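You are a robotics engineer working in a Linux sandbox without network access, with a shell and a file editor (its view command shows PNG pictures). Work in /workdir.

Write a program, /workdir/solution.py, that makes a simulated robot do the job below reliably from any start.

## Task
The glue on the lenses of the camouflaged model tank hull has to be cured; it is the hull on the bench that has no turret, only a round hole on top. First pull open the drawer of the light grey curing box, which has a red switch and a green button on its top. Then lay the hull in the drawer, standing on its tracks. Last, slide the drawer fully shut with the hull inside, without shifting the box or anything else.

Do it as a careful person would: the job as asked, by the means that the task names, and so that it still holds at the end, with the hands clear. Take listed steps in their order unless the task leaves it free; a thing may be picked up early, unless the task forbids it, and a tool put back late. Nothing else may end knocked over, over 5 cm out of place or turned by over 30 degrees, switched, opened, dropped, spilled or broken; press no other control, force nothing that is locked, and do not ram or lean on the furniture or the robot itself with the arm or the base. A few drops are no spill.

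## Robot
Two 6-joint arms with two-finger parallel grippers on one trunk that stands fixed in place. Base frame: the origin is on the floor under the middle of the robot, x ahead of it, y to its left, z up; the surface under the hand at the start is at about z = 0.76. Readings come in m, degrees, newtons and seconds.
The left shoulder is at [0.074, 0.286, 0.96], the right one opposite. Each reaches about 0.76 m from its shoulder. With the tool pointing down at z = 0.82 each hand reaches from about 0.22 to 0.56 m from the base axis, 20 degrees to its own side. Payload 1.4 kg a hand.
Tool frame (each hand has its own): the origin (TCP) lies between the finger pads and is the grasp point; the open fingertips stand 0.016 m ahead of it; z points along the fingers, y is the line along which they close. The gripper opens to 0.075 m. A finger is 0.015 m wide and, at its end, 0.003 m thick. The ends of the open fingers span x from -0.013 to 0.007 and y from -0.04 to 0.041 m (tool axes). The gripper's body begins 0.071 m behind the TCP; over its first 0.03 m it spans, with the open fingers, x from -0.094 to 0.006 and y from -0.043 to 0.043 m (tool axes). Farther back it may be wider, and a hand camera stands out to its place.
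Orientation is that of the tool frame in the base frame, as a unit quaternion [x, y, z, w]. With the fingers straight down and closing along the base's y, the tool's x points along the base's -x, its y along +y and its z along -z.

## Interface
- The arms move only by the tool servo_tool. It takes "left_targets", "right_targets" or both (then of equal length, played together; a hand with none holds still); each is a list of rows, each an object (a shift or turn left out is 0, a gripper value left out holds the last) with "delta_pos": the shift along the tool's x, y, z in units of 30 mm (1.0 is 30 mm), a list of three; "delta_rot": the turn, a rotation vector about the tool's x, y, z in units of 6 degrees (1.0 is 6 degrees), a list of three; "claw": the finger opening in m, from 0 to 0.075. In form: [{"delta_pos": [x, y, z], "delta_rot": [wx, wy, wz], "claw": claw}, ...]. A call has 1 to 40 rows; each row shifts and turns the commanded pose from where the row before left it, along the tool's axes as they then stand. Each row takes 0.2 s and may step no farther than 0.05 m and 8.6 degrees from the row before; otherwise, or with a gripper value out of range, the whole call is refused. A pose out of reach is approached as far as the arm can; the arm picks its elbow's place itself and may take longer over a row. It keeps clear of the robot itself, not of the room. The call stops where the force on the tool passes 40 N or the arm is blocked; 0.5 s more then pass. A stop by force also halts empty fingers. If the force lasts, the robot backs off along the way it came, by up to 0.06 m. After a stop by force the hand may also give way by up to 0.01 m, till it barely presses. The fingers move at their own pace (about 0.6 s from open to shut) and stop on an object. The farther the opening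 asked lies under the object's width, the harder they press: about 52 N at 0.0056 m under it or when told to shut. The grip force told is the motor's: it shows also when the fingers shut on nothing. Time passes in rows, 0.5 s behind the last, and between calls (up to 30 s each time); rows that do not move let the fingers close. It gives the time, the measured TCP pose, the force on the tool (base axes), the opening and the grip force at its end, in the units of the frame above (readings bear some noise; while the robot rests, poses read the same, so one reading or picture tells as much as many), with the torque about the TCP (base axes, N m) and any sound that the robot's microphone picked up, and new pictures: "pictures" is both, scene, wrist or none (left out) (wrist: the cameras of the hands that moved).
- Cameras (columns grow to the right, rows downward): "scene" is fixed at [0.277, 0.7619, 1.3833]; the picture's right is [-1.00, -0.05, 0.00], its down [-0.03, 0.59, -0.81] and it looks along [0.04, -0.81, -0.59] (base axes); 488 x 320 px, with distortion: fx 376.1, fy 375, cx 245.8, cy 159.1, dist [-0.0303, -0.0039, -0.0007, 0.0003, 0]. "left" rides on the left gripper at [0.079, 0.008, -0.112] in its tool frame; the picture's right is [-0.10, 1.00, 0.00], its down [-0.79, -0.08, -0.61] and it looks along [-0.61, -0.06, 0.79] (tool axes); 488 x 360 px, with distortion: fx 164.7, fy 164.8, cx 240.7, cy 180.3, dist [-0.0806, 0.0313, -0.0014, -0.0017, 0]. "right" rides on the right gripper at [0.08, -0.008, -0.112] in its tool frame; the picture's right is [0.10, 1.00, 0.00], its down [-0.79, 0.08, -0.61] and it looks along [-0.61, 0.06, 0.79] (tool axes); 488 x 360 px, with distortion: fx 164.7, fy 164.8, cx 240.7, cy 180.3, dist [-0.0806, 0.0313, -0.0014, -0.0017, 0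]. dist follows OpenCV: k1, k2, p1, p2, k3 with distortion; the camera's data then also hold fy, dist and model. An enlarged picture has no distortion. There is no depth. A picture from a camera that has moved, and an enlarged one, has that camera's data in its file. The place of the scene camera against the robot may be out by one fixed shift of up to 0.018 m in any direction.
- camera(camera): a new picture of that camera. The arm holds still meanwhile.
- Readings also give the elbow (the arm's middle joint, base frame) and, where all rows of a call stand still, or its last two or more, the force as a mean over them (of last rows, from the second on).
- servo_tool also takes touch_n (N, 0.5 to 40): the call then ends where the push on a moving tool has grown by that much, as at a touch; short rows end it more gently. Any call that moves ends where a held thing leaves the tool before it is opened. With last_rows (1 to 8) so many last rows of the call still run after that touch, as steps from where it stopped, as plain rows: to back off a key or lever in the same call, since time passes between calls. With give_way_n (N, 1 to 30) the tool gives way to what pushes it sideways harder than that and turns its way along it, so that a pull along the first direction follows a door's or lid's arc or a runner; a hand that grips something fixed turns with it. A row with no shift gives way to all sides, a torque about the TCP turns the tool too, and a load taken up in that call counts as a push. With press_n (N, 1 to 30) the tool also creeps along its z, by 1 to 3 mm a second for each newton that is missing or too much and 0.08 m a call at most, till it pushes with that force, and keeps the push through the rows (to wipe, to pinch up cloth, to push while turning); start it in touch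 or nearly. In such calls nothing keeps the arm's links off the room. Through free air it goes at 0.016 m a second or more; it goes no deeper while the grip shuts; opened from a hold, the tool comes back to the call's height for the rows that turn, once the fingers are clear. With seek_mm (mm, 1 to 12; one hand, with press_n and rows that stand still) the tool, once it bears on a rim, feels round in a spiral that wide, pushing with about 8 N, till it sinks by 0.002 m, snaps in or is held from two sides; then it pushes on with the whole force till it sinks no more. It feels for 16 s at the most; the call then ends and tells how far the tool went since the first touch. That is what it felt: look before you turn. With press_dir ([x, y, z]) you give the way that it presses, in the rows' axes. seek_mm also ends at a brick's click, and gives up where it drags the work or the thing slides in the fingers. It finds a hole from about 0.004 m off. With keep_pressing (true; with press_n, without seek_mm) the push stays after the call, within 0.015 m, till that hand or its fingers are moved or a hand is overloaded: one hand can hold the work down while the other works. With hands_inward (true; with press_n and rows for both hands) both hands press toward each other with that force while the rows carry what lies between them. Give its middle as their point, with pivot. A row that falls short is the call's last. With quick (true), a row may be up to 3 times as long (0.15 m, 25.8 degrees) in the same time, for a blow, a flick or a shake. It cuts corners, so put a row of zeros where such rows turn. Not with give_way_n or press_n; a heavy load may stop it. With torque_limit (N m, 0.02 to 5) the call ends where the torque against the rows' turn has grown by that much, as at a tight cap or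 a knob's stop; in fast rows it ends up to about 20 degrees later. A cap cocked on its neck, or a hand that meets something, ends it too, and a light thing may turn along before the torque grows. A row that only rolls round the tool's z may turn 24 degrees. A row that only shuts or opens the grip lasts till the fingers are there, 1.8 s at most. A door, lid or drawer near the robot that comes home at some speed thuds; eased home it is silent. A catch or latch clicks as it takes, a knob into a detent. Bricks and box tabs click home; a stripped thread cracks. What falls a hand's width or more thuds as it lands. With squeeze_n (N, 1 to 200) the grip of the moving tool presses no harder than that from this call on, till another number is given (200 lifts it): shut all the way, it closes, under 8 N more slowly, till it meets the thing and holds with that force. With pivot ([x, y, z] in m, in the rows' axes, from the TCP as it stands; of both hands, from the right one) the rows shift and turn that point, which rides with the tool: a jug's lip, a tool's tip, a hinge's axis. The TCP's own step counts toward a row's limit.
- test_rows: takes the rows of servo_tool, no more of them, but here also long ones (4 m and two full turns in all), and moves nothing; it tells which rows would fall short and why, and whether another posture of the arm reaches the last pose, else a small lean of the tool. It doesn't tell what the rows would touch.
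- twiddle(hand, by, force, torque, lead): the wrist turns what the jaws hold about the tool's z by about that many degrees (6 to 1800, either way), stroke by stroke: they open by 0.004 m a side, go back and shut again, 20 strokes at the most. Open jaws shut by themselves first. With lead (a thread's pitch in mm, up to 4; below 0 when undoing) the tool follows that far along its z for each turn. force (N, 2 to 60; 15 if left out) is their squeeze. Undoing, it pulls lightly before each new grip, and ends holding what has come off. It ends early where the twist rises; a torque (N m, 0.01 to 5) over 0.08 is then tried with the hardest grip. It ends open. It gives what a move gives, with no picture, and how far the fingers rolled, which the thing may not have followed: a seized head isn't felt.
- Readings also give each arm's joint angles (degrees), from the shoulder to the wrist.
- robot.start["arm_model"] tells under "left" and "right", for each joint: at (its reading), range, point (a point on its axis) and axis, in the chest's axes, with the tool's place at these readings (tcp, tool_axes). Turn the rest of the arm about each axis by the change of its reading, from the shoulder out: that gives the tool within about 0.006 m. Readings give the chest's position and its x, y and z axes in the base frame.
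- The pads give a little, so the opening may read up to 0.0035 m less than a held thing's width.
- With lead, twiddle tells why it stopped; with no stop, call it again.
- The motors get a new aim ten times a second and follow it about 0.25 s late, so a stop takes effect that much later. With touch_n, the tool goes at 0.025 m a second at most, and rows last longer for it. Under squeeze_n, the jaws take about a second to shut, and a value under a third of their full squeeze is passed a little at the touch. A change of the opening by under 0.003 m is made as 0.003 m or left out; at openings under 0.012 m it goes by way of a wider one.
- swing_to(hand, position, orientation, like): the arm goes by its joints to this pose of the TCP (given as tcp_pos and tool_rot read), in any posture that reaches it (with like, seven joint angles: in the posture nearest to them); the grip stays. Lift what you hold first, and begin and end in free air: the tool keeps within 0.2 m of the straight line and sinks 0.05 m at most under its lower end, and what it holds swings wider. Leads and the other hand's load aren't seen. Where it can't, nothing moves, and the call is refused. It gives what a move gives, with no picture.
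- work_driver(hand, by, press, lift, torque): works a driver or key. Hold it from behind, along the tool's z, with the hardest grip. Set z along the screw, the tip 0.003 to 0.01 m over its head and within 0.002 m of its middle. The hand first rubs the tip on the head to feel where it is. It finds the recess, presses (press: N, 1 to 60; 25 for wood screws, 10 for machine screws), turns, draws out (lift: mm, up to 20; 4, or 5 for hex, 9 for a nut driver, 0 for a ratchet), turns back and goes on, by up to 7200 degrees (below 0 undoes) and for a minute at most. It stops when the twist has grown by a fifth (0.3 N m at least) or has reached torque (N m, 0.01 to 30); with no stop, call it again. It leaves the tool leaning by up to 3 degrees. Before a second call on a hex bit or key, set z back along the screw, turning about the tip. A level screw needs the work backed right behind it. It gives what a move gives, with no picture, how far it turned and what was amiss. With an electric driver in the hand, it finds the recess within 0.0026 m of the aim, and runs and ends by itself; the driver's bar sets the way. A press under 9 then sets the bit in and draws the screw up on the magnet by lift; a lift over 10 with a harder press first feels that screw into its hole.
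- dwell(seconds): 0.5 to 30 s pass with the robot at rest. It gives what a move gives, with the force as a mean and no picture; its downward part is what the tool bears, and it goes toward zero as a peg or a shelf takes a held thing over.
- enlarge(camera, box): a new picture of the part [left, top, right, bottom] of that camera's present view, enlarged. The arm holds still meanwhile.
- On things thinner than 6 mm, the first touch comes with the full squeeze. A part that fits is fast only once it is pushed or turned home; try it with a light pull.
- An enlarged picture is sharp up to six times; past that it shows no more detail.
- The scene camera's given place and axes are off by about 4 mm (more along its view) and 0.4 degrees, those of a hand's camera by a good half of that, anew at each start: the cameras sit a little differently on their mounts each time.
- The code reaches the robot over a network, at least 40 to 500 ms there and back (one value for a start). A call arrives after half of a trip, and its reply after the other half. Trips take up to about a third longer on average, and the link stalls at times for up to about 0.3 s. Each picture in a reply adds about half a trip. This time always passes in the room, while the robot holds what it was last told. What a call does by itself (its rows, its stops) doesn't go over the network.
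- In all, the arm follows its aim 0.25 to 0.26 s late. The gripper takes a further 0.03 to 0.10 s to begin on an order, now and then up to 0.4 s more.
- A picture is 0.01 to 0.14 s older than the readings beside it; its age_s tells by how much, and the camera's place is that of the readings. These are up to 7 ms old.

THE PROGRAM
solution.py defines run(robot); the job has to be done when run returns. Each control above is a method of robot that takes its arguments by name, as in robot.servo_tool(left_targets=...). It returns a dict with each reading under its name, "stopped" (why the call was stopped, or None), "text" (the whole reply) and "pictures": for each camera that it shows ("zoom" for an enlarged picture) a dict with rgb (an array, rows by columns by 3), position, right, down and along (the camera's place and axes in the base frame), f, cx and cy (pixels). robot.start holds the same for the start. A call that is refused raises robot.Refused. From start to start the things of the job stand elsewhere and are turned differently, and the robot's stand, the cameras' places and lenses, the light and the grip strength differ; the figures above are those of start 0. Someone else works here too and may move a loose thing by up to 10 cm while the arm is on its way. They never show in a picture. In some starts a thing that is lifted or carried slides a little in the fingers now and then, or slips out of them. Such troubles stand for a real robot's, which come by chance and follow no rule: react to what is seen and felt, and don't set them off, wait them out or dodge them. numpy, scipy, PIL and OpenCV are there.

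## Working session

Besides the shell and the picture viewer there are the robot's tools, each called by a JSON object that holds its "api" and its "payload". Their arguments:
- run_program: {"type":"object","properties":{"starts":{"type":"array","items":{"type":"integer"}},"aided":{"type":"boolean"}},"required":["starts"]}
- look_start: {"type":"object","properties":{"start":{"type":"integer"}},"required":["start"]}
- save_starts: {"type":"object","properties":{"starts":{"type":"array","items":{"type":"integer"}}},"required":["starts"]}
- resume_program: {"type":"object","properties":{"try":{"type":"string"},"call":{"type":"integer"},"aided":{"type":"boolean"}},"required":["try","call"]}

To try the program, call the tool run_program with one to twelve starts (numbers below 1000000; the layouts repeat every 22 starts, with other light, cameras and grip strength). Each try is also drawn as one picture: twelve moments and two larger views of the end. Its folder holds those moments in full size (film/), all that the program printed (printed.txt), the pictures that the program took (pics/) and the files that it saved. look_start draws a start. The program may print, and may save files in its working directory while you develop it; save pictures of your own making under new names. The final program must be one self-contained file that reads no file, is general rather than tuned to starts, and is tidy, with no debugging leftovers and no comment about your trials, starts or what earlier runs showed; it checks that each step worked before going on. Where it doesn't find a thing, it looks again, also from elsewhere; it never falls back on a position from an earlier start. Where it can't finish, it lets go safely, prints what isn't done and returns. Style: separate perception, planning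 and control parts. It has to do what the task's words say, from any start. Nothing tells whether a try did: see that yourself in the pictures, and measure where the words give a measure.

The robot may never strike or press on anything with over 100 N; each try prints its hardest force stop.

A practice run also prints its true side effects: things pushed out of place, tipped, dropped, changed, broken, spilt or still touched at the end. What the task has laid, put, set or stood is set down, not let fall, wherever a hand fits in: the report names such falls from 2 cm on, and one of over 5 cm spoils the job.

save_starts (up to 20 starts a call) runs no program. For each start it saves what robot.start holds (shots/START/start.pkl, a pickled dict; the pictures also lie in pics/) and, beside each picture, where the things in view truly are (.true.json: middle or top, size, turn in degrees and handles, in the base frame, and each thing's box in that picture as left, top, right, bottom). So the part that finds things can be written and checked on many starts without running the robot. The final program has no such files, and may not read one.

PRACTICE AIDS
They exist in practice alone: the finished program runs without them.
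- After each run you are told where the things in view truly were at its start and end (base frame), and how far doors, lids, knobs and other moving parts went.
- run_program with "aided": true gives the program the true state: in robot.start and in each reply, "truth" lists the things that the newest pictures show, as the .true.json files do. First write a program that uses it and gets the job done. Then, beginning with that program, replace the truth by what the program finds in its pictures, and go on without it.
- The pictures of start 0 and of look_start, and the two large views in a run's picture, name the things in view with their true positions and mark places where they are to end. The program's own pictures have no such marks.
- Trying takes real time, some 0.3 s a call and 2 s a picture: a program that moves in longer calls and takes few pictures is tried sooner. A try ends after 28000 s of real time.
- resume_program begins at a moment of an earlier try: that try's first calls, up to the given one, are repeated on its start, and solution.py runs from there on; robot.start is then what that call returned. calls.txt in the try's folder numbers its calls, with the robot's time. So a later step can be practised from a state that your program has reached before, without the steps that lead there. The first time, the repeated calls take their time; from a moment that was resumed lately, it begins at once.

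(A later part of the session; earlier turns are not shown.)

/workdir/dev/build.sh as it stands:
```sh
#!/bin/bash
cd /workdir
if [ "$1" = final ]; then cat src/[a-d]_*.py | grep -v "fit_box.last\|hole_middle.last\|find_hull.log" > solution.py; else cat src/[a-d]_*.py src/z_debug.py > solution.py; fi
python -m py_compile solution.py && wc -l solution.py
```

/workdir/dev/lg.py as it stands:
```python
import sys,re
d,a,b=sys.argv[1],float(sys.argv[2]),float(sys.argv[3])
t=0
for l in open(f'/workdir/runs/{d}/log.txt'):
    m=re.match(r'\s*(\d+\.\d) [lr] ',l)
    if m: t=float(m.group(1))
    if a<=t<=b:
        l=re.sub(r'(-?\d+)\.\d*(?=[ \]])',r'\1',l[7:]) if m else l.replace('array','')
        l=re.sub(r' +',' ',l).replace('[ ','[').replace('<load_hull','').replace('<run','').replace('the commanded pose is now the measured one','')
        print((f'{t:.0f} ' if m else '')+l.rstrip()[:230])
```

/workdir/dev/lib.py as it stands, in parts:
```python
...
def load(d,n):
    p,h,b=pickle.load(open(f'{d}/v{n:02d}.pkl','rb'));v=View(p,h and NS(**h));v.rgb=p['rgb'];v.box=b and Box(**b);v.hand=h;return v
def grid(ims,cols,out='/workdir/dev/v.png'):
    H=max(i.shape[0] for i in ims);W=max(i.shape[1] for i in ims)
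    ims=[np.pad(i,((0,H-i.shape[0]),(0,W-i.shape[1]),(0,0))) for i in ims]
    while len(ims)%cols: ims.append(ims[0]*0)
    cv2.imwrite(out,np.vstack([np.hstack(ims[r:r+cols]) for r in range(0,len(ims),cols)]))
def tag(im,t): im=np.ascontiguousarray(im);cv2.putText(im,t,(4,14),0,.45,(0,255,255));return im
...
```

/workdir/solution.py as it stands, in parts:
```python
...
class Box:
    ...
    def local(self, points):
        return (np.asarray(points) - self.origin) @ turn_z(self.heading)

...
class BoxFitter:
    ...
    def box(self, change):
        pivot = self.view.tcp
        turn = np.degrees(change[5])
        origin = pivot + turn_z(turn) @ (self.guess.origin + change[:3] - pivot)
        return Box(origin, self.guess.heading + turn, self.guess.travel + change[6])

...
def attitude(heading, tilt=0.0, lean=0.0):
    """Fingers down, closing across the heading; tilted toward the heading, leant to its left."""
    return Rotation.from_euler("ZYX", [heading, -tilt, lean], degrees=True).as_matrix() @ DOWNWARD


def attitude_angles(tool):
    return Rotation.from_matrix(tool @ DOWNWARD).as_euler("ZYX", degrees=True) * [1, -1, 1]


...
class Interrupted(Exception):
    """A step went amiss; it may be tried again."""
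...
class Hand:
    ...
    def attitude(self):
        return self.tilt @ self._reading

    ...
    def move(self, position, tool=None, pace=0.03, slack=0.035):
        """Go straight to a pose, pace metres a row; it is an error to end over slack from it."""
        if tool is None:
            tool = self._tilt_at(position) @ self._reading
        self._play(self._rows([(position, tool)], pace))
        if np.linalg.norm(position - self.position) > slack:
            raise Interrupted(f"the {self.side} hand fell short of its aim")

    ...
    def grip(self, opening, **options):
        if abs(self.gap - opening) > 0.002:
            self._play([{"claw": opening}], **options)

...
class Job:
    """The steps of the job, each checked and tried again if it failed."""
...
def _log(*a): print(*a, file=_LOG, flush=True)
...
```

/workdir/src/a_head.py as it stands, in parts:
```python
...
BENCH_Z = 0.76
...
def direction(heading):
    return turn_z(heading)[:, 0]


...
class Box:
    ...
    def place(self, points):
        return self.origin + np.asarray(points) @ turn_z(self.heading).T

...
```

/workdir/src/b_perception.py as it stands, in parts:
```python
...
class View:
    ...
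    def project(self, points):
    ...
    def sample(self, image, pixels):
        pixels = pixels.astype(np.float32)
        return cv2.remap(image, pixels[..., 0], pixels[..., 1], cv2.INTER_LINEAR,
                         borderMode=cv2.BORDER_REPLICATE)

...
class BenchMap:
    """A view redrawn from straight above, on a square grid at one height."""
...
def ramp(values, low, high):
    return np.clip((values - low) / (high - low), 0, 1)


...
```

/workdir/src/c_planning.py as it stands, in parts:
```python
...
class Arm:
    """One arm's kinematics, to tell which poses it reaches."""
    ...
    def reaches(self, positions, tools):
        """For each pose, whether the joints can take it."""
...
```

View /workdir/runs/021_start1015/film.png

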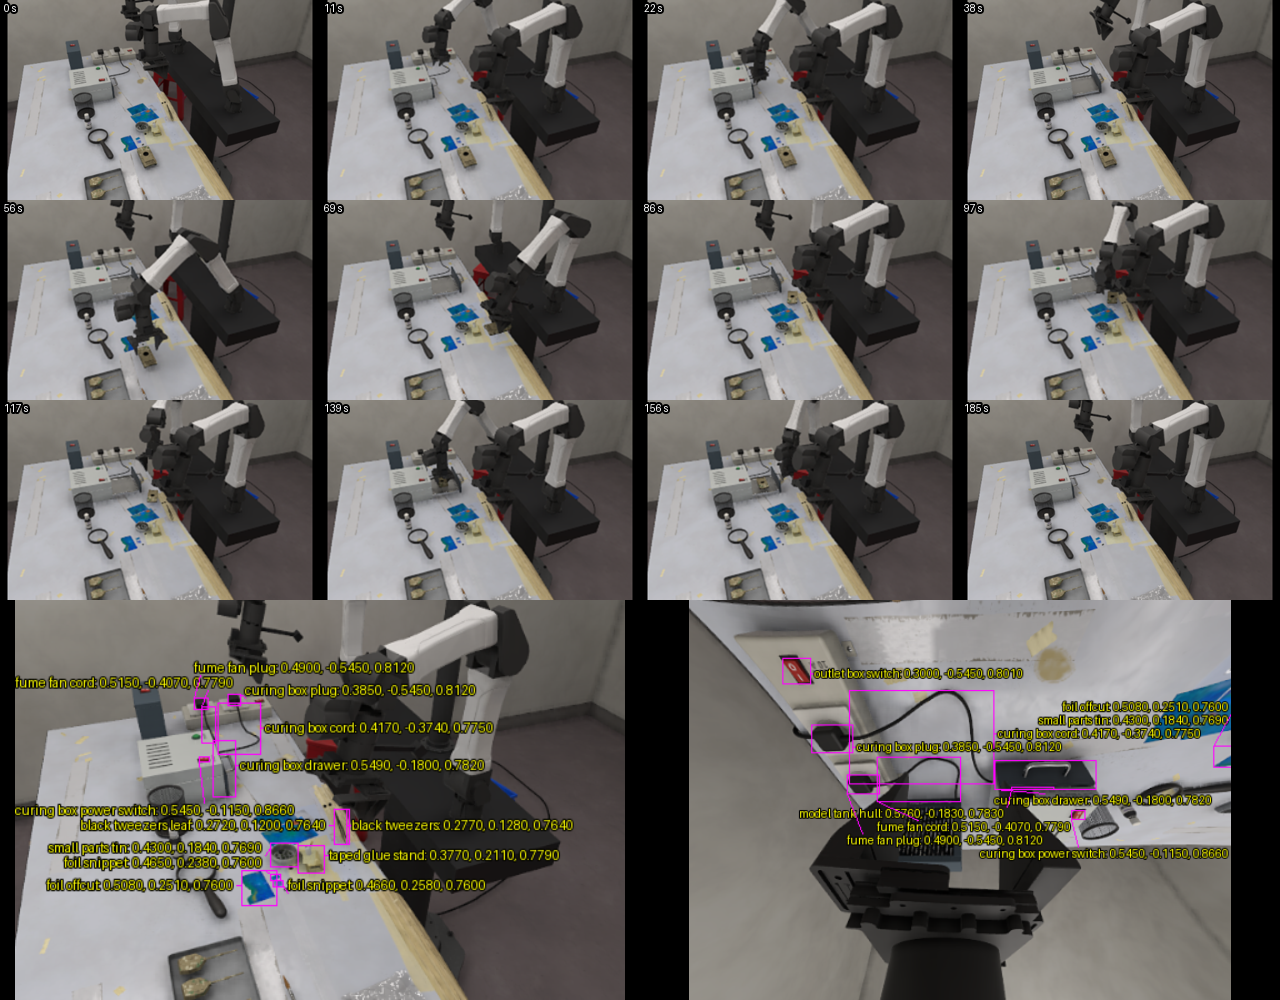

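```bash
cd /workdir && cat > src/y_hook2.py <<'EOF'


# ---- development only: let the hull fall beside the glue stand ----
_carry0 = Job.carry
_hook = {'done': False}
def _carry(hand, position, tool, pace=0.02):
    if hand.side == 'left' and not _hook['done']:
        y0, y1 = hand.box.local(hand.position)[1], hand.box.local(position)[1]
        want = 0.35 + 0.08 * ((abs(hand.robot.start['left_tcp_pos'][0]) * 7919) % 1)
        if y0 > want > y1:
            _hook['done'] = True
            f = (y0 - want) / (y0 - y1)
            a0, a1 = attitude_angles(hand.attitude), attitude_angles(tool)
            hand.move(hand.position + f * (position - hand.position), attitude(*(a0 + f * (a1 - a0))), pace)
            _log('HOOK at', hand.box.local(hand.position) * 1000, hand.heading)
            hand.grip(0.06)
            hand.grip(0.0, squeeze_n=25)
            raise Interrupted('the hull slipped (hook)')
    _carry0(hand, position, tool, pace)
Job.carry = staticmethod(_carry)
EOF
dev/build.sh && cat src/y_hook2.py >> solution.py
```

```text
1352 solution.py
```

{"api": "run_program", "payload": {"starts": [1006,1007,1008,1010]}}

```text
start 1006: the program ran to its end; ended at 217 s after 142 calls; force stops 0; side effects: tweezers tipped; tweezers was pushed out of place; picture: runs/022_start1006/film.png
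truly, at the start (base frame, m): curing box drawer middle [0.549, -0.23, 0.782], slid to 0.0 (shut 0.0, open 0.15); model tank hull middle [0.331, 0.358, 0.771], turned 93.0 degrees; outlet box switch middle [0.3, -0.595, 0.801], turned to -8.0 degrees (shut 8.0, open -8.0); black tweezers leaf middle [0.272, 0.07, 0.764], turned to -0.0 degrees (shut 0.0, open 2.0); black tweezers middle [0.277, 0.078, 0.764], turned 82.0 degrees; curing box plug middle [0.385, -0.595, 0.812], turned 180.0 degrees; taped glue stand middle [0.377, 0.161, 0.779], turned -97.0 degrees; holographic foil sheet middle [0.395, 0.059, 0.76], its own corners [[0.332, 0.085, 0.76], [0.349, 0.008, 0.765], [0.458, 0.032, 0.76], [0.441, 0.11, 0.76]], 100% lying open; small parts tin middle [0.43, 0.134, 0.769], turned -90.0 degrees; curing box cord middle [0.417, -0.424, 0.775]; used foil sheet middle [0.41, -0.012, 0.76], its own corners [[0.359, 0.007, 0.76], [0.373, -0.051, 0.76], [0.46, -0.031, 0.76], [0.447, 0.028, 0.76]], 100% lying open; fume fan plug middle [0.49, -0.595, 0.812], turned 180.0 degrees; fume fan cord middle [0.515, -0.457, 0.779]; foil offcut middle [0.508, 0.201, 0.76], its own corners [[0.48, 0.241, 0.76], [0.489, 0.157, 0.76], [0.533, 0.161, 0.76], [0.535, 0.247, 0.76]], 100% lying open; curing box power switch middle [0.545, -0.165, 0.866], turned to 8.0 degrees (shut 8.0, open -8.0); curing box start button middle [0.545, -0.29, 0.867], slid to -0.0 (shut 0.0, open 0.004)
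truly, at the end (base frame, m): curing box drawer middle [0.549, -0.23, 0.782], slid to 0.0 (shut 0.0, open 0.15); model tank hull middle [0.572, -0.232, 0.783], turned 1.0 degrees; curing box cord middle [0.417, -0.424, 0.775]; curing box start button middle [0.545, -0.29, 0.867], slid to -0.0 (shut 0.0, open 0.004); glue needle middle [0.379, 0.159, 0.795], turned -90.0 degrees; model stowage box middle [0.455, 0.23, 0.761], turned 20.0 degrees; taped glue stand middle [0.377, 0.161, 0.779], turned -97.0 degrees; fume fan cord middle [0.515, -0.457, 0.779]; foil snippet middle [0.466, 0.208, 0.76], its own corners [[0.458, 0.217, 0.76], [0.456, 0.201, 0.76], [0.474, 0.199, 0.76], [0.476, 0.215, 0.76]], 100% lying open; model road wheel middle [0.426, 0.172, 0.762], turned -69.0 degrees; curing box power switch middle [0.545, -0.165, 0.866], turned to 8.0 degrees (shut 8.0, open -8.0); curing box plug middle [0.385, -0.595, 0.812], turned 180.0 degrees; foil snippet middle [0.465, 0.188, 0.76], its own corners [[0.455, 0.192, 0.76], [0.457, 0.18, 0.76], [0.475, 0.184, 0.76], [0.473, 0.196, 0.76]], 100% lying open; nearly empty bag of model parts middle [0.375, 0.554, 0.765]; outlet box switch middle [0.3, -0.595, 0.801], turned to -8.0 degrees (shut 8.0, open -8.0); foil offcut middle [0.508, 0.201, 0.76], its own corners [[0.48, 0.241, 0.76], [0.489, 0.157, 0.76], [0.533, 0.161, 0.76], [0.535, 0.247, 0.76]], 100% lying open
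truly, parts that move: curing box drawer slides from 0 (shut) to 150 (open) mm: 0 at the start, 0 to 144.5 on the way, 0 at the end; outlet box switch turns from 8 (shut) to -8 (open) degrees: -8 at the start, -8 to -8 on the way, -8 at the end; black tweezers leaf turns from 0 (shut) to 2 (open) degrees: -0 at the start, -0 to -0 on the way, -0 at the end; curing box power switch turns from 8 (shut) to -8 (open) degrees: 8 at the start, 8 to 8 on the way, 8 at the end; curing box start button slides from 0 (shut) to 4 (open) mm: -0 at the start, -0 to -0 on the way, -0 at the end; fume fan switch turns from 8 (shut) to -8 (open) degrees: 8 at the start, 8 to 8 on the way, 8 at the end; fan rotor turns from 0 (shut) to 360 (open) degrees: 0 at the start, 0 to 0 on the way, 0 at the end
Moving the hull: the hull slipped (hook).
Done: the hull stands in the shut drawer.

start 1007: the program ran to its end; ended at 407 s after 271 calls; force stops 0; side effects: glue needle was pushed out of place; picture: runs/022_start1007/film.png
truly, at the start (base frame, m): curing box drawer middle [0.649, -0.28, 0.782], slid to 0.0 (shut 0.0, open 0.15); model tank hull middle [0.46, 0.332, 0.771], turned 19.0 degrees; black tweezers leaf middle [0.372, 0.021, 0.764], turned to -0.0 degrees (shut 0.0, open 2.0); black tweezers middle [0.377, 0.028, 0.764], turned 82.0 degrees; taped glue stand middle [0.477, 0.111, 0.779], turned -97.0 degrees; holographic foil sheet middle [0.495, 0.009, 0.76], its own corners [[0.432, 0.036, 0.76], [0.449, -0.042, 0.765], [0.558, -0.018, 0.76], [0.541, 0.06, 0.76]], 100% lying open; small parts tin middle [0.53, 0.084, 0.769], turned -90.0 degrees; used foil sheet middle [0.51, -0.062, 0.76], its own corners [[0.459, -0.043, 0.76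], [0.473, -0.101, 0.76], [0.56, -0.081, 0.76], [0.547, -0.022, 0.76]], 100% lying open; foil snippet middle [0.566, 0.158, 0.76], its own corners [[0.558, 0.167, 0.76], [0.556, 0.151, 0.76], [0.574, 0.149, 0.76], [0.576, 0.165, 0.76]], 100% lying open; foil offcut middle [0.608, 0.152, 0.76], its own corners [[0.58, 0.191, 0.76], [0.589, 0.107, 0.76], [0.633, 0.111, 0.76], [0.635, 0.197, 0.76]], 100% lying open; curing box cord middle [0.517, -0.473, 0.775]; curing box power switch middle [0.645, -0.215, 0.866], turned to 8.0 degrees (shut 8.0, open -8.0); curing box start button middle [0.645, -0.34, 0.867], slid to -0.0 (shut 0.0, open 0.004); magnifying glass middle [0.71, 0.125, 0.769], turned -78.0 degrees; outlet box switch middle [0.4, -0.645, 0.801], turned to -8.0 degrees (shut 8.0, open -8.0); curing box middle [0.7, -0.28, 0.812], turned -90.0 degrees
truly, at the end (base frame, m): curing box drawer middle [0.649, -0.28, 0.782], slid to 0.0 (shut 0.0, open 0.15); model tank hull middle [0.671, -0.279, 0.783], turned 1.0 degrees; curing box cord middle [0.517, -0.473, 0.775]; nearly empty bag of model parts middle [0.475, 0.504, 0.765]; curing box start button middle [0.645, -0.34, 0.867], slid to -0.0 (shut 0.0, open 0.004); taped glue stand middle [0.477, 0.111, 0.779], turned -97.0 degrees; outlet box switch middle [0.4, -0.645, 0.801], turned to -8.0 degrees (shut 8.0, open -8.0); model stowage box middle [0.555, 0.18, 0.761], turned 20.0 degrees; show case hood middle [0.47, 0.62, 0.794], turned -93.0 degrees; curing box power switch middle [0.645, -0.215, 0.866], turned to 8.0 degrees (shut 8.0, open -8.0); model road wheel middle [0.366, -0.068, 0.762], turned 50.0 degrees; model road wheel middle [0.38, -0.066, 0.762], turned 22.0 degrees; model road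 wheel middle [0.526, 0.123, 0.762], turned -69.0 degrees; curing box plug middle [0.485, -0.645, 0.812], turned 180.0 degrees; foil snippet middle [0.566, 0.158, 0.76], its own corners [[0.558, 0.167, 0.76], [0.556, 0.151, 0.76], [0.574, 0.149, 0.76], [0.576, 0.165, 0.76]], 100% lying open; show case middle [0.47, 0.62, 0.766], turned -93.0 degrees
truly, parts that move: curing box drawer slides from 0 (shut) to 150 (open) mm: 0 at the start, 0 to 146.4 on the way, 0 at the end; black tweezers leaf turns from 0 (shut) to 2 (open) degrees: -0 at the start, -0 to -0 on the way, -0 at the end; curing box power switch turns from 8 (shut) to -8 (open) degrees: 8 at the start, 8 to 8 on the way, 8 at the end; curing box start button slides from 0 (shut) to 4 (open) mm: -0 at the start, -0 to -0 on the way, -0 at the end; outlet box switch turns from 8 (shut) to -8 (open) degrees: -8 at the start, -8 to -8 on the way, -8 at the end; fume fan switch turns from 8 (shut) to -8 (open) degrees: 8 at the start, 8 to 8 on the way, 8 at the end; fan rotor turns from 0 (shut) to 360 (open) degrees: 0 at the start, 0 to 0 on the way, 0 at the end; top bench pedestal drawer slides from 0 (shut) to 455 (open) mm: 0 at the start, 0 to 0 on the way, 0 at the end
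Moving the hull: the hull slipped (hook).
Moving the hull: the hull is not where it was seen.
Moving the hull: the hull is not where it was seen.
Moving the hull: the hull is not where it was seen.
Moving the hull: the hull is not where it was seen.
Done: the hull stands in the shut drawer.

start 1008: the program ran to its end; ended at 288 s after 207 calls; force stops 1, the hardest at 43 N; side effects: tweezers tipped; tweezers was pushed out of place; picture: runs/022_start1008/film.png
truly, at the start (base frame, m): curing box drawer middle [0.599, -0.18, 0.782], slid to 0.0 (shut 0.0, open 0.15); model tank hull middle [0.535, 0.393, 0.771], turned 46.0 degrees; black tweezers middle [0.327, 0.128, 0.764], turned 82.0 degrees; black tweezers leaf middle [0.322, 0.12, 0.764], turned to -0.0 degrees (shut 0.0, open 2.0); taped glue stand middle [0.427, 0.211, 0.779], turned -97.0 degrees; holographic foil sheet middle [0.445, 0.109, 0.76], its own corners [[0.382, 0.135, 0.76], [0.399, 0.058, 0.765], [0.508, 0.082, 0.76], [0.491, 0.16, 0.76]], 100% lying open; small parts tin middle [0.48, 0.184, 0.769], turned -90.0 degrees; model road wheel middle [0.33, 0.034, 0.762], turned 22.0 degrees; curing box start button middle [0.595, -0.24, 0.867], slid to -0.0 (shut 0.0, open 0.004); model road wheel middle [0.316, 0.032, 0.762], turned 50.0 degrees; curing box power switch middle [0.595, -0.115, 0.866], turned to 8.0 degrees (shut 8.0, open -8.0); used foil sheet middle [0.46, 0.038, 0.76], its own corners [[0.409, 0.057, 0.76], [0.423, -0.001, 0.76], [0.51, 0.019, 0.76], [0.497, 0.078, 0.76]], 100% lying open; curing box cord middle [0.467, -0.374, 0.775]; foil snippet middle [0.515, 0.238, 0.76], its own corners [[0.505, 0.242, 0.76], [0.507, 0.23, 0.76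], [0.525, 0.234, 0.76], [0.523, 0.246, 0.76]], 100% lying open; foil snippet middle [0.516, 0.258, 0.76], its own corners [[0.508, 0.267, 0.76], [0.506, 0.251, 0.76], [0.524, 0.249, 0.76], [0.526, 0.265, 0.76]], 100% lying open; foil offcut middle [0.558, 0.251, 0.76], its own corners [[0.53, 0.291, 0.76], [0.539, 0.207, 0.76], [0.583, 0.211, 0.76], [0.585, 0.297, 0.76]], 100% lying open
truly, at the end (base frame, m): curing box drawer middle [0.599, -0.18, 0.782], slid to 0.0 (shut 0.0, open 0.15); model tank hull middle [0.62, -0.18, 0.783], turned 1.0 degrees; glue needle middle [0.427, 0.212, 0.794], turned -109.0 degrees; curing box cord middle [0.467, -0.374, 0.775]; taped glue stand middle [0.425, 0.215, 0.779], turned -114.0 degrees; outlet box switch middle [0.35, -0.545, 0.801], turned to -8.0 degrees (shut 8.0, open -8.0); curing box plug middle [0.435, -0.545, 0.812], turned 180.0 degrees; rolled tape scrap middle [0.462, 0.216, 0.762], turned 7.0 degrees; model road wheel middle [0.477, 0.222, 0.762], turned -69.0 degrees; foil snippet middle [0.516, 0.258, 0.76], its own corners [[0.508, 0.267, 0.76], [0.506, 0.251, 0.76], [0.524, 0.249, 0.76], [0.526, 0.265, 0.76]], 100% lying open; curing box start button middle [0.595, -0.24, 0.867], slid to -0.0 (shut 0.0, open 0.004); model stowage box middle [0.465, 0.181, 0.766], turned -61.0 degrees; model hatch middle [0.474, 0.189, 0.765], turned 7.0 degrees; model hatch middle [0.488, 0.198, 0.765], turned -83.0 degrees; model stowage box middle [0.484, 0.19, 0.766], turned 5.0 degrees; foil snippet middle [0.515, 0.238, 0.76], its own corners [[0.505, 0.242, 0.76], [0.507, 0.23, 0.76], [0.525, 0.234, 0.76], [0.523, 0.246, 0.76]], 100% lying open
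truly, parts that move: curing box drawer slides from 0 (shut) to 150 (open) mm: 0 at the start, 0 to 143.6 on the way, 0 at the end; black tweezers leaf turns from 0 (shut) to 2 (open) degrees: -0 at the start, -0 to -0 on the way, -0 at the end; curing box start button slides from 0 (shut) to 4 (open) mm: -0 at the start, -0 to -0 on the way, -0 at the end; curing box power switch turns from 8 (shut) to -8 (open) degrees: 8 at the start, 8 to 8 on the way, 8 at the end; fume fan switch turns from 8 (shut) to -8 (open) degrees: 8 at the start, 8 to 8 on the way, 8 at the end; outlet box switch turns from 8 (shut) to -8 (open) degrees: -8 at the start, -8 to -8 on the way, -8 at the end
Moving the hull: the hull slipped (hook).
Moving the hull: the fingers did not take the hull squarely.
Moving the hull: the left hand stopped: stopped in row 4 (left hand): the force on the tool passed its limit at 43 N (the readings are from after the stop); the commanded pose is now the measured one.
Done: the hull stands in the shut drawer.

start 1010: the program ran to its end; ended at 193 s after 145 calls; force stops 0; side effects: tweezers tipped; tweezers on the floor; tweezers was pushed out of place; picture: runs/022_start1010/film.png
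truly, at the start (base frame, m): curing box drawer middle [0.549, -0.18, 0.782], slid to 0.0 (shut 0.0, open 0.15); model tank hull middle [0.463, 0.381, 0.771], turned -128.0 degrees; holographic foil sheet middle [0.395, 0.109, 0.76], its own corners [[0.332, 0.135, 0.76], [0.349, 0.058, 0.765], [0.458, 0.082, 0.76], [0.441, 0.16, 0.76]], 100% lying open; taped glue stand middle [0.377, 0.211, 0.779], turned -97.0 degrees; small parts tin middle [0.43, 0.184, 0.769], turned -90.0 degrees; rolled tape scrap middle [0.412, 0.216, 0.762], turned 7.0 degrees; black tweezers middle [0.277, 0.128, 0.764], turned 82.0 degrees; black tweezers leaf middle [0.272, 0.12, 0.764], turned to -0.0 degrees (shut 0.0, open 2.0); clear backing film middle [0.338, 0.054, 0.76], its own corners [[0.321, 0.076, 0.76], [0.334, 0.027, 0.76], [0.355, 0.033, 0.76], [0.343, 0.081, 0.76]], 100% lying open; used foil sheet middle [0.41, 0.038, 0.76], its own corners [[0.359, 0.057, 0.76], [0.373, -0.001, 0.76], [0.46, 0.019, 0.76], [0.447, 0.078, 0.76]], 100% lying open; outlet box switch middle [0.3, -0.545, 0.801], turned to -8.0 degrees (shut 8.0, open -8.0); foil snippet middle [0.465, 0.238, 0.76], its own corners [[0.455, 0.242, 0.76], [0.457, 0.23, 0.76], [0.475, 0.234, 0.76], [0.473, 0.246, 0.76]], 100% lying open; model road wheel middle [0.28, 0.034, 0.762], turned 22.0 degrees; foil snippet middle [0.466, 0.258, 0.76], its own corners [[0.458, 0.267, 0.76], [0.456, 0.251, 0.76], [0.474, 0.249, 0.76], [0.476, 0.265, 0.76]], 100% lying open; model road wheel middle [0.266, 0.032, 0.762], turned 50.0 degrees; curing box plug middle [0.385, -0.545, 0.812], turned 180.0 degrees
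truly, at the end (base frame, m): curing box drawer middle [0.549, -0.18, 0.782], slid to 0.0 (shut 0.0, open 0.15); model tank hull middle [0.573, -0.182, 0.783], turned -179.0 degrees; curing box cord middle [0.417, -0.374, 0.775]; glue needle middle [0.379, 0.209, 0.795], turned -90.0 degrees; taped glue stand middle [0.377, 0.211, 0.779], turned -97.0 degrees; curing box start button middle [0.545, -0.24, 0.867], slid to -0.0 (shut 0.0, open 0.004); curing box plug middle [0.385, -0.545, 0.812], turned 180.0 degrees; model stowage box middle [0.455, 0.28, 0.761], turned 20.0 degrees; outlet box switch middle [0.3, -0.545, 0.801], turned to -8.0 degrees (shut 8.0, open -8.0); fume fan cord middle [0.515, -0.407, 0.779]; foil snippet middle [0.466, 0.258, 0.76], its own corners [[0.458, 0.267, 0.76], [0.456, 0.251, 0.76], [0.474, 0.249, 0.76], [0.476, 0.265, 0.76]], 100% lying open; foil snippet middle [0.465, 0.238, 0.76], its own corners [[0.455, 0.242, 0.76], [0.457, 0.23, 0.76], [0.475, 0.234, 0.76], [0.473, 0.246, 0.76]], 100% lying open; small parts tin middle [0.43, 0.184, 0.769], turned -90.0 degrees; model road wheel middle [0.446, 0.192, 0.766], turned 87.0 degrees; fume fan plug middle [0.49, -0.545, 0.812], turned 180.0 degrees; foil offcut middle [0.508, 0.251, 0.76], its own corners [[0.48, 0.291, 0.76], [0.489, 0.207, 0.76], [0.533, 0.211, 0.76], [0.535, 0.297, 0.76]], 100% lying open
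truly, parts that move: curing box drawer slides from 0 (shut) to 150 (open) mm: 0 at the start, 0 to 142 on the way, 0 at the end; black tweezers leaf turns from 0 (shut) to 2 (open) degrees: -0 at the start, -0 to -0 on the way, -0 at the end; outlet box switch turns from 8 (shut) to -8 (open) degrees: -8 at the start, -8 to -8 on the way, -8 at the end; curing box power switch turns from 8 (shut) to -8 (open) degrees: 8 at the start, 8 to 8 on the way, 8 at the end; curing box start button slides from 0 (shut) to 4 (open) mm: -0 at the start, -0 to -0 on the way, -0 at the end; fume fan switch turns from 8 (shut) to -8 (open) degrees: 8 at the start, 8 to 8 on the way, 8 at the end; fan rotor turns from 0 (shut) to 360 (open) degrees: 0 at the start, 0 to 0 on the way, 0 at the end
Moving the hull: the hull slipped (hook).
Done: the hull stands in the shut drawer.
```

```bash
cd /workdir && cat dev/lib.py | head -60; python dev/lg.py 020_start1007 30 75 | grep -v "shift<\|settle<" | cut -c1-150 | head -30; python dev/lib.py 2 020_start1007:1,6,7,8
```

```text
import pickle,glob,sys
from types import SimpleNamespace as NS
exec(''.join(open(f'/workdir/src/{n}.py').read() for n in('a_head','b_perception','c_planning')))
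np.set_printoptions(precision=1,suppress=True,linewidth=160)
def load(d,n):
    p,h,b=pickle.load(open(f'{d}/v{n:02d}.pkl','rb'));v=View(p,h and NS(**h));v.rgb=p['rgb'];v.box=b and Box(**b);v.hand=h;return v
def grid(ims,cols,out='/workdir/dev/v.png'):
    H=max(i.shape[0] for i in ims);W=max(i.shape[1] for i in ims)
    ims=[np.pad(i,((0,H-i.shape[0]),(0,W-i.shape[1]),(0,0))) for i in ims]
    while len(ims)%cols: ims.append(ims[0]*0)
    cv2.imwrite(out,np.vstack([np.hstack(ims[r:r+cols]) for r in range(0,len(ims),cols)]))
def tag(im,t): im=np.ascontiguousarray(im);cv2.putText(im,t,(4,14),0,.45,(0,255,255));return im
if __name__=='__main__':
    ims=[]
    for a in sys.argv[2:]:
        d,ns=a.split(':')
        for n in ns.split(','): ims.append(tag(load('/workdir/runs/'+d,int(n)).rgb[...,::-1],f'{d} v{n}'))
    grid(ims,int(sys.argv[1]))
34 r [404 -271 1043] err [-1 1 0] att [-3 34 0] F [-2 -1 -4 ] gap 27 fly<view_from<study_box<locate_box
 grip 0.075 -> 74.5 0.1 [404.8 -271.3 1044.3]
 find_box v4 [696.8 -293.6 760.5] head -4.9 travel 0.0
 fit_box v4 [708.5 -295.7 756.5] head -3.8 travel 152.3 tilt [-0.7 -0.4] score 118 panel 0.97
 find_hull v5 (([472.6, 330.7, 781. ]), 109, 0) 1.3/0.86
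40 r [339 -348 987 ] err [4 0 7 ] att [-10 17 0] F [-1 1 1] gap 74 fly<rest<make_way_for<view_from
44 l [404 -102 1065] err [-1 1 6] att [-49 44 1] F [2 -2 2] gap 74 fly<view_from<study_box<study_staging_area
 find_box v6 None
 fit_box v6 [704.3 -280.3 759.8] head 0.3 travel 148.7 tilt [0.1 -0.4] score 67 panel 0.81
47 l [382 -82 935] err [-1 -2 1] att [-50 22 0] F [-7 8 -3] gap 74 fly<view_from<study_staging_area<study_hull
 choose_spot tilt 26 [425.3 -105.9 777.9] -98 merit 15.2 middle [418.3 -119.9 760. ]
 choose_spot tilt 13 [432.3 -56.9 777.4] -110 merit 0.9 middle [418.3 -119.9 760. ]
 choose_spot None
52 l [454 330 913] err [-2 1 -1] att [4 17 0] F [-4 -1 -1] gap 74 fly<view_from<study_hull<locate_hull
 find_hull v8 (([460.3, 336.1, 781. ]), 109, 0) 1.6/0.85
 find_hull v8 (([460.3, 336.2, 781. ]), 109, 0) 1.6/0.85
 grasp ((0, 0, 0), 26, 0.075, 0) of 280
 grasp ((0, 0, 0), 26, 0.075, 0) of 280
56 l [459 335 859] err [-0 -0 1] att [-70 25 -0] F [-7 -2 -0] gap 74 hover_over<pick<stage
 find_hull v9 (([447.9, 259.3, 781. ]), 100, 0) 1.7/0.69
 find_hull v9 (([448.2, 258.3, 781. ]), 99, 0) 1.7/0.68
60 l [455 335 846] err [-4 -1 -11] att [-70 26 -1] F [1 0 -3] gap 74 hover_over<pick<stage
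 grasp ((0, 0, 0), 26, 0.075, 0) of 280
62 l [450 258 861] err [2 0 3] att [-81 26 0] F [-3 -0 -1 ] gap 74 hover_over<pick<stage
 find_hull v10 (([445.8, 265.4, 781. ]), 101, 0) 2.1/0.80
 find_hull v10 (([445.6, 265.6, 781. ]), 101, 0) 2.2/0.80
 grasp ((0, 0, 0), 26, 0.075, 0) of 1
71 l [446 266 775] err [1 1 2] att [-78 26 0] F [1 -0 3] gap 74 touch_down<pick<stage
 find_hull v11 (([448.8, 255.3, 781. ]), 102, 0) 2.0/0.69
 find_hull v11 (([449. , 255.5, 781. ]), 102, 0) 2.0/0.69
```

View /workdir/dev/v.png

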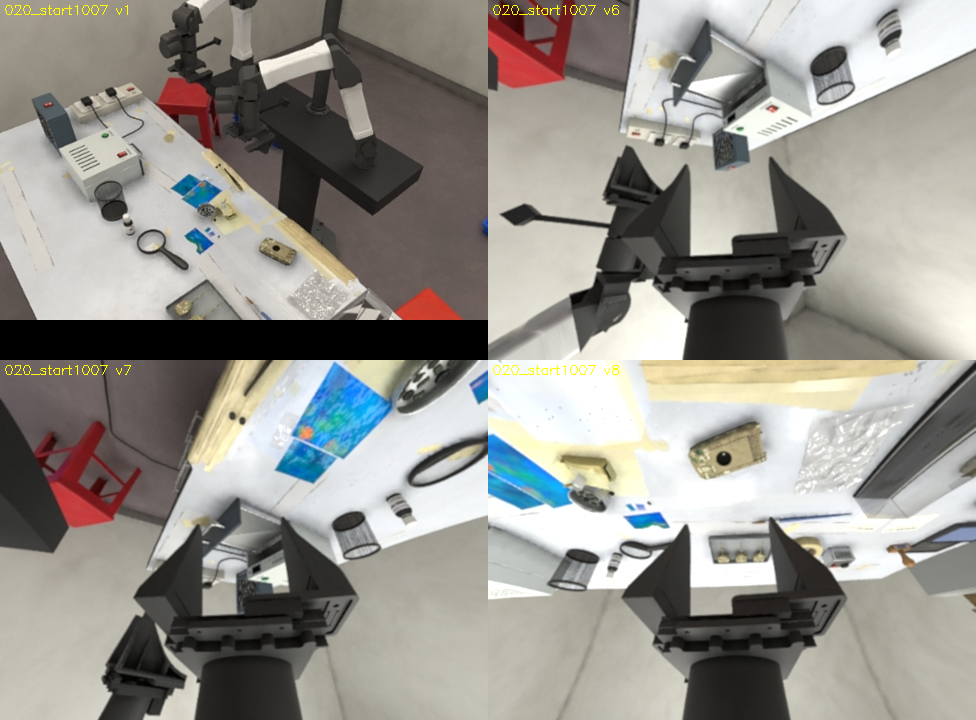

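```bash
cd /workdir && cat > dev/top.py <<'EOF'
import sys; sys.path.insert(0,'/workdir/dev')
from lib import *
ims=[]
for a in sys.argv[2:]:
    d,ns=a.split(':')
    box=load('/workdir/runs/'+d,3).box
    for n in ns.split(','):
        v=load('/workdir/runs/'+d,int(n))
        mid=box.place([-0.14,0.38,0]); mid[2]=BENCH_Z
        ch=BenchMap(v,mid,0.28,0.0013)
        im=v.sample(np.ascontiguousarray(v.rgb[...,::-1]),v.project(ch.points))*ch.seen[...,None]
        im=np.ascontiguousarray(im.astype(np.uint8))
        for x in np.arange(-0.4,0.11,0.1):
            for y in np.arange(0.1,0.61,0.1):
                c=((box.place([x,y,0])-ch.points[0,0])/ch.cell)
                cv2.circle(im,(int(c[1]),int(c[0])),2,(0,0,255),-1)
        ims.append(tag(im[::-1,::-1],f'{d} v{n}'))
grid(ims,int(sys.argv[1]))
EOF
python dev/top.py 3 020_start1007:5,7,8 020_start1010:5,7,8
```

```text
(no output)
```

View /workdir/dev/v.png

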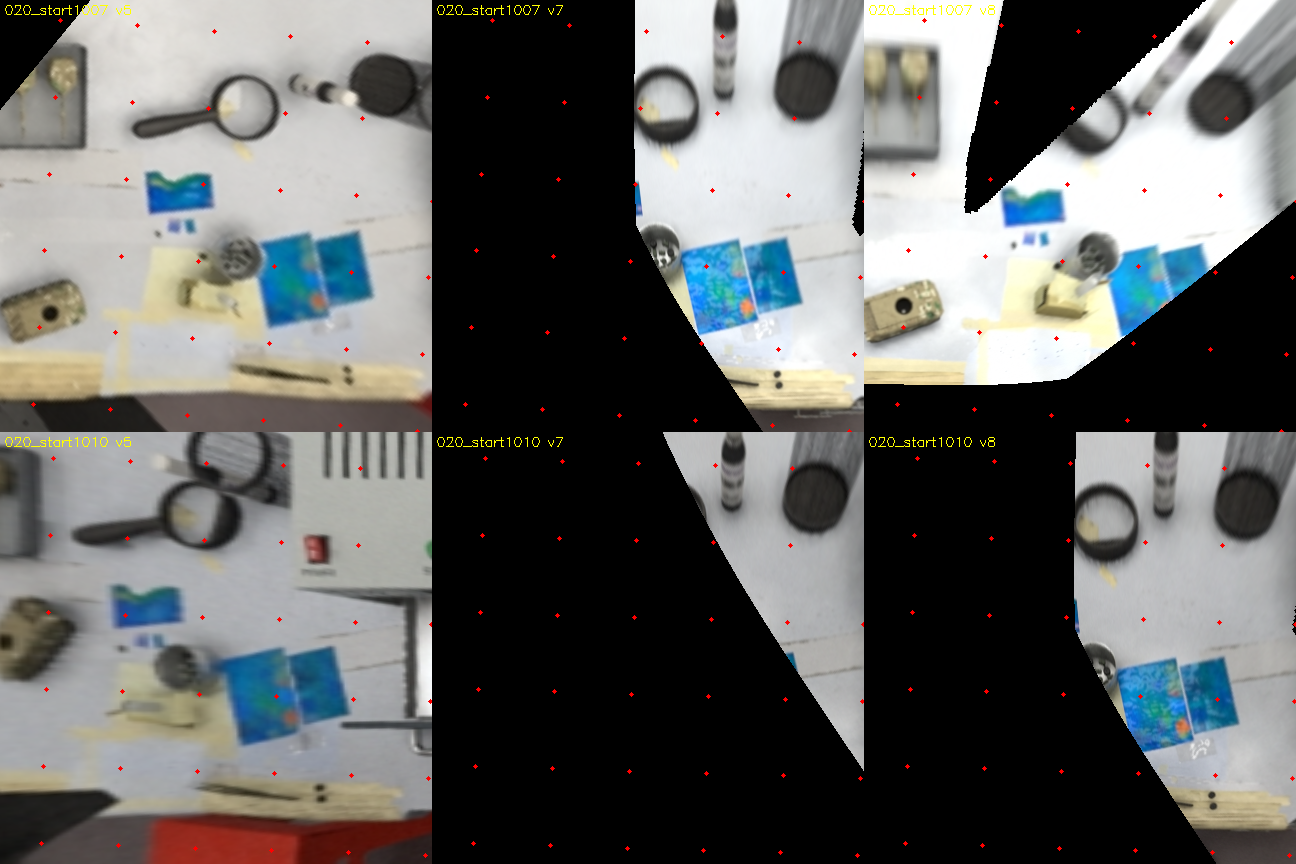

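```bash
cd /workdir && for s in 1006 1008 1010; do echo == $s; python dev/lg.py 022_start$s 55 135 | grep -v "shift<\|settle<" | grep -A22 HOOK | grep -v "rest<\|find_box\|fit_box" | cut -c1-130 | uniq -w 30; done
```

```text
== 1006
HOOK at [-295.7 382.4 80.7] -51.00616556400894
 grip 0.06 -> 60.4 0.1 [305.7 141.3 850.5]
 grip 0.0 -> 0.0 21.6 [305.8 141.2 850.5]
 grip 0.018 -> 18.0 0.0 [305.8 141.2 850.5]
92 r [307 -223 1046 ] err [0 -1 -1] att [-4 34 0] F [0 -1 -1] gap 75 fly<view_from<study_box<locate_box
98 l [321 166 920] err [5 1 4] att [-26 18 -0] F [2 -0 2] gap 18 fly<view_from<study_hull<locate_hull
 grip 0.075 -> 75.2 0.1 [320.4 165.6 919.6]
 find_hull v15 (([304.2, 149.4, 781. ]), 118, 0) 1.7/0.78
 find_hull v15 (([304.2, 149.5, 781. ]), 118, 0) 1.7/0.78
 grasp ((0, 0, 0), 26, 0.075, 0) of 420
102 l [304 148 857] err [0 -0 0 ] att [-62 25 0 ] F [2 -1 2] gap 75 hover_over<pick<stage
 find_hull v16 (([304.2, 145.7, 781. ]), 118, 0) 2.4/0.79
 find_hull v16 (([304.1, 145.4, 781. ]), 118, 0) 2.4/0.79
 grasp ((0, 0, 0), 26, 0.075, 0) of 1
108 l [304 145 782] err [0 -0 9] att [-61 26 -0 ] F [-3 4 19 ] gap 74 touch_down<pick<stage
 find_hull v17 (([304.5, 141.9, 781. ]), 120, 0) 2.3/0.79
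 find_hull v17 (([304.5, 142.1, 781. ]), 120, 0) 2.3/0.79
 grip 0.0 -> 49.6 21.2 [301.3 142.8 783.5]
== 1008
HOOK at [-285.8 373.7 82.4] -42.853271100014325
 grip 0.06 -> 60.5 0.0 [379.1 189.4 851.7]
 grip 0.0 -> 0.0 43.2 [379.5 189.1 852. ]
 grip 0.018 -> 17.9 0.1 [379.5 188.9 852.4]
83 r [354 -178 1043] err [-2 -3 -0] att [-3 35 0] F [-4 -2 -4] gap 74 fly<view_from<study_box<locate_box
88 l [369 204 919] err [0 2 4] att [-16 17 -0] F [-3 2 -0] gap 17 fly<view_from<study_hull<locate_hull
 grip 0.075 -> 74.9 0.1 [370.4 203.6 919.6]
 find_hull v13 (([404.4, 191.5, 781. ]), 89, 0) 1.6/0.68
 find_hull v13 (([404.5, 191.5, 781. ]), 89, 0) 1.6/0.68
 grasp ((0, 0, 0), 26, 0.075, 0) of 420
93 l [405 190 856] err [0 -1 -1] att [-91 25 0] F [-0 -0 -0] gap 74 hover_over<pick<stage
 find_hull v14 (([401. , 178.5, 781. ]), 90, 0) 2.0/0.65 0.9/-
 find_hull v14 (([400.9, 178.5, 781. ]), 90, 0) 2.0/0.65
97 l [399 194 847] err [-5 2 -10] att [-90 25 -1] F [-0 0 -2] gap 74 hover_over<pick<stage
 grasp ((0, 0, 0), 26, 0.075, 0) of 420
98 l [401 179 860] err [0 0 2] att [-89 26 -0] F [1 0 -1] gap 74 hover_over<pick<stage
 find_hull v15 (([401.9, 177.7, 781. ]), 91, 0) 2.0/0.66 1.0/-
 find_hull v15 (([401.9, 177.8, 781. ]), 91, 0) 2.0/0.66
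== 1010
HOOK at [-289.5 385.1 89.1] -39.80708197144485
 grip 0.06 -> 60.5 0.0 [314.7 202.8 849.6]
 grip 0.0 -> 0.0 20.8 [316.3 201.3 850.6]
 grip 0.018 -> 18.1 0.1 [316.3 201.3 850.7]
81 r [306 -175 1042] err [-0 -1 -1] att [-1 34 -0] F [-0 -2 -4] gap 75 fly<view_from<study_box<locate_box
86 l [315 213 920] err [3 0 4] att [-18 18 -0] F [0 -0 2] gap 18 fly<view_from<study_hull<locate_hull
 grip 0.075 -> 74.5 0.2 [315.8 213.8 918.4]
 find_hull v14 (([300. , 195.9, 781. ]), 128, 0) 1.6/0.77
 find_hull v14 (([300., 196., 781.]), 128, 0) 1.6/0.77
 grasp ((0, 0, 0), 26, 0.075, 0) of 420
89 l [298 196 858] err [-1 0 0] att [-51 25 0] F [-0 0 3 ] gap 74 hover_over<pick<stage
 find_hull v15 (([298.6, 200. , 781. ]), 130, 0) 2.4/0.75
 find_hull v15 (([298.7, 200. , 781. ]), 130, 0) 2.4/0.75
 grasp ((0, 0, 0), 26, 0.075, 0) of 1
94 l [299 199 776] err [0 -0 3] att [-50 26 0 ] F [-2 0 11 ] gap 74 touch_down<pick<stage
 find_hull v16 (([295.2, 200.3, 781. ]), 161, 0) 2.2/0.64
 find_hull v16 (([295.2, 200.2, 781. ]), 161, 0) 2.2/0.64
 grip 0.0 -> 49.7 20.7 [298.9 198. 777.2]
```

```bash
cd /workdir && python dev/lib.py 3 022_start1006:15,17 022_start1008:13 022_start1010:14,16 022_start1007:15
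```

```text
(no output)
```

View /workdir/dev/v.png

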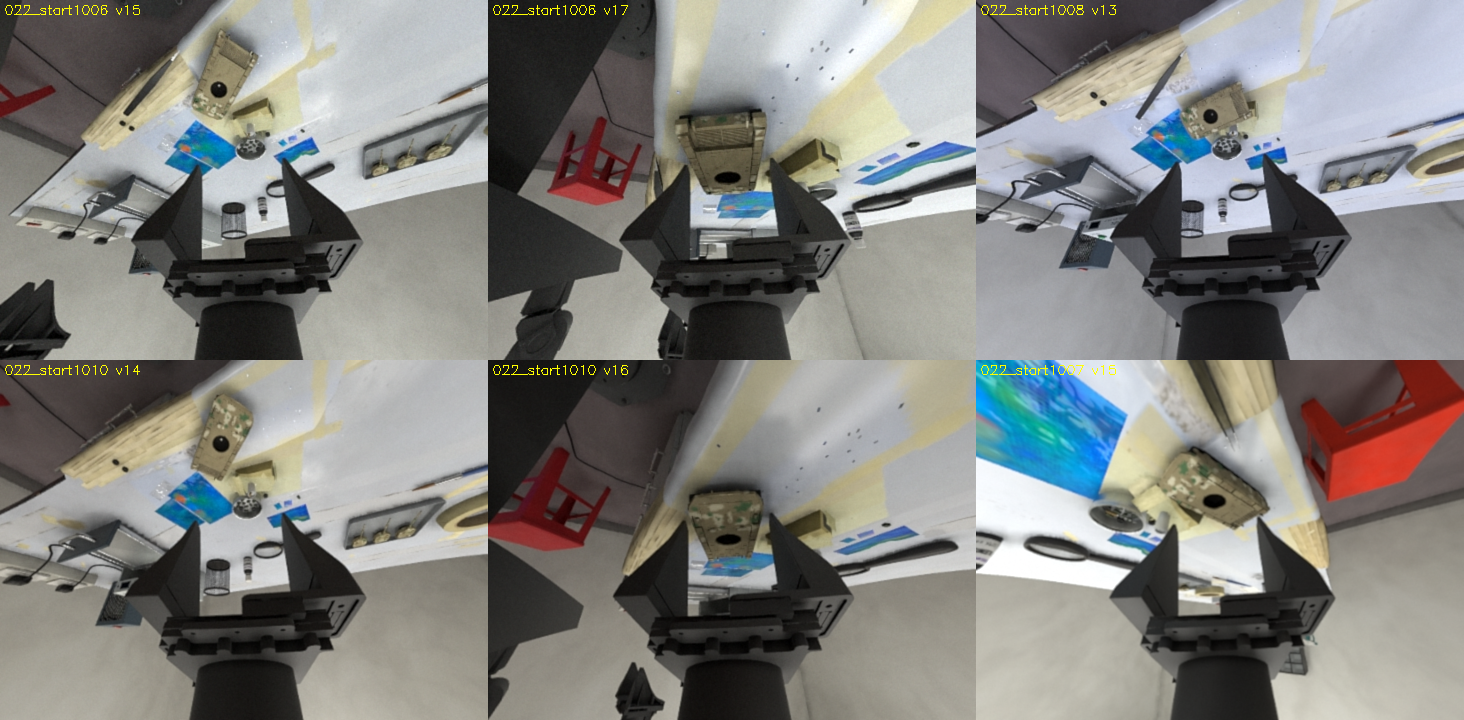

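```bash
cd /workdir && ls shots | head -30 | tr '\n' ' '; cat > dev/reach2.py <<'EOF'
import sys; sys.path.insert(0,'/workdir/dev')
from lib import *
start=pickle.load(open(sorted(glob.glob('/workdir/shots/*/start.pkl'))[0],'rb'))
for side in('left',):
    arm=Arm(start,side); print(arm.points[0])
    for z in (0.775,0.82,0.86):
      for tilt in (0,13,26,35,45):
        out=[]
        for off in (0,20,40,60,90):
            r=np.arange(0.3,0.8,0.005); b=-22
            pos=[np.append(arm.points[0][:2],z)+x*direction(b) for x in r]
            ok=arm.reaches(pos,[attitude(b-off,tilt)]*len(r))
            out.append(r[ok].max() if ok.any() else 0)
        print(z,tilt,np.round(np.array(out)*1000))
EOF
python dev/reach2.py
```

```text
0 1 10 11 12 13 14 15 16 17 18 19 2 20 21 3 4 5 6 7 8 9 [0.1 0.3 0.9]
0.775 0 [490. 490. 500. 510. 530.]
0.775 13 [545. 545. 540. 540. 530.]
0.775 26 [600. 595. 585. 565. 530.]
0.775 35 [635. 630. 610. 580. 520.]
0.775 45 [675. 665. 640. 600. 510.]
0.82 0 [480. 480. 490. 500. 520.]
0.82 13 [535. 535. 535. 530. 520.]
0.82 26 [590. 590. 575. 555. 520.]
0.82 35 [630. 625. 605. 575. 515.]
0.82 45 [670. 660. 635. 595. 500.]
0.86 0 [465. 470. 475. 485. 510.]
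0.86 13 [525. 525. 525. 520. 510.]
0.86 26 [585. 580. 565. 550. 505.]
0.86 35 [625. 615. 595. 565. 495.]
0.86 45 [665. 655. 630. 585. 480.]
```

```bash
cd /workdir && cat > dev/bare.py <<'EOF'
import sys; sys.path.insert(0,'/workdir/dev')
from lib import *
ims=[]
for a in sys.argv[2:]:
    d,ns=a.split(':')
    box=load('/workdir/runs/'+d,3).box
    for n in ns.split(','):
        v=load('/workdir/runs/'+d,int(n))
        mid=box.place([-0.17,0.33,0]); mid[2]=BENCH_Z
        ch=BenchMap(v,mid,0.22,0.002)
        im=v.sample(np.ascontiguousarray(v.rgb[...,::-1]),v.project(ch.points))*ch.seen[...,None]
        im=im.astype(np.uint8)
        m=np.zeros_like(im)
        blue=ch.colour[...,1:].max(2)-ch.colour[...,0]
        m[...,2]=255*(ch.light<-0.7); m[...,1]=120*(ch.light<-0.45); m[...,0]=255*ramp(blue,0.3,0.6)
        m*=ch.seen[...,None]
        ims.append(tag(np.hstack([im[::-1,::-1],m[::-1,::-1]]),f'{d} v{n}'))
grid(ims,int(sys.argv[1]))
EOF
python dev/bare.py 3 022_start1006:15 022_start1008:13 022_start1010:14 020_start1007:7,8 021_start1016:7 021_start1019:7 021_start1017:7 021_start1020:7
```

```text
(no output)
```

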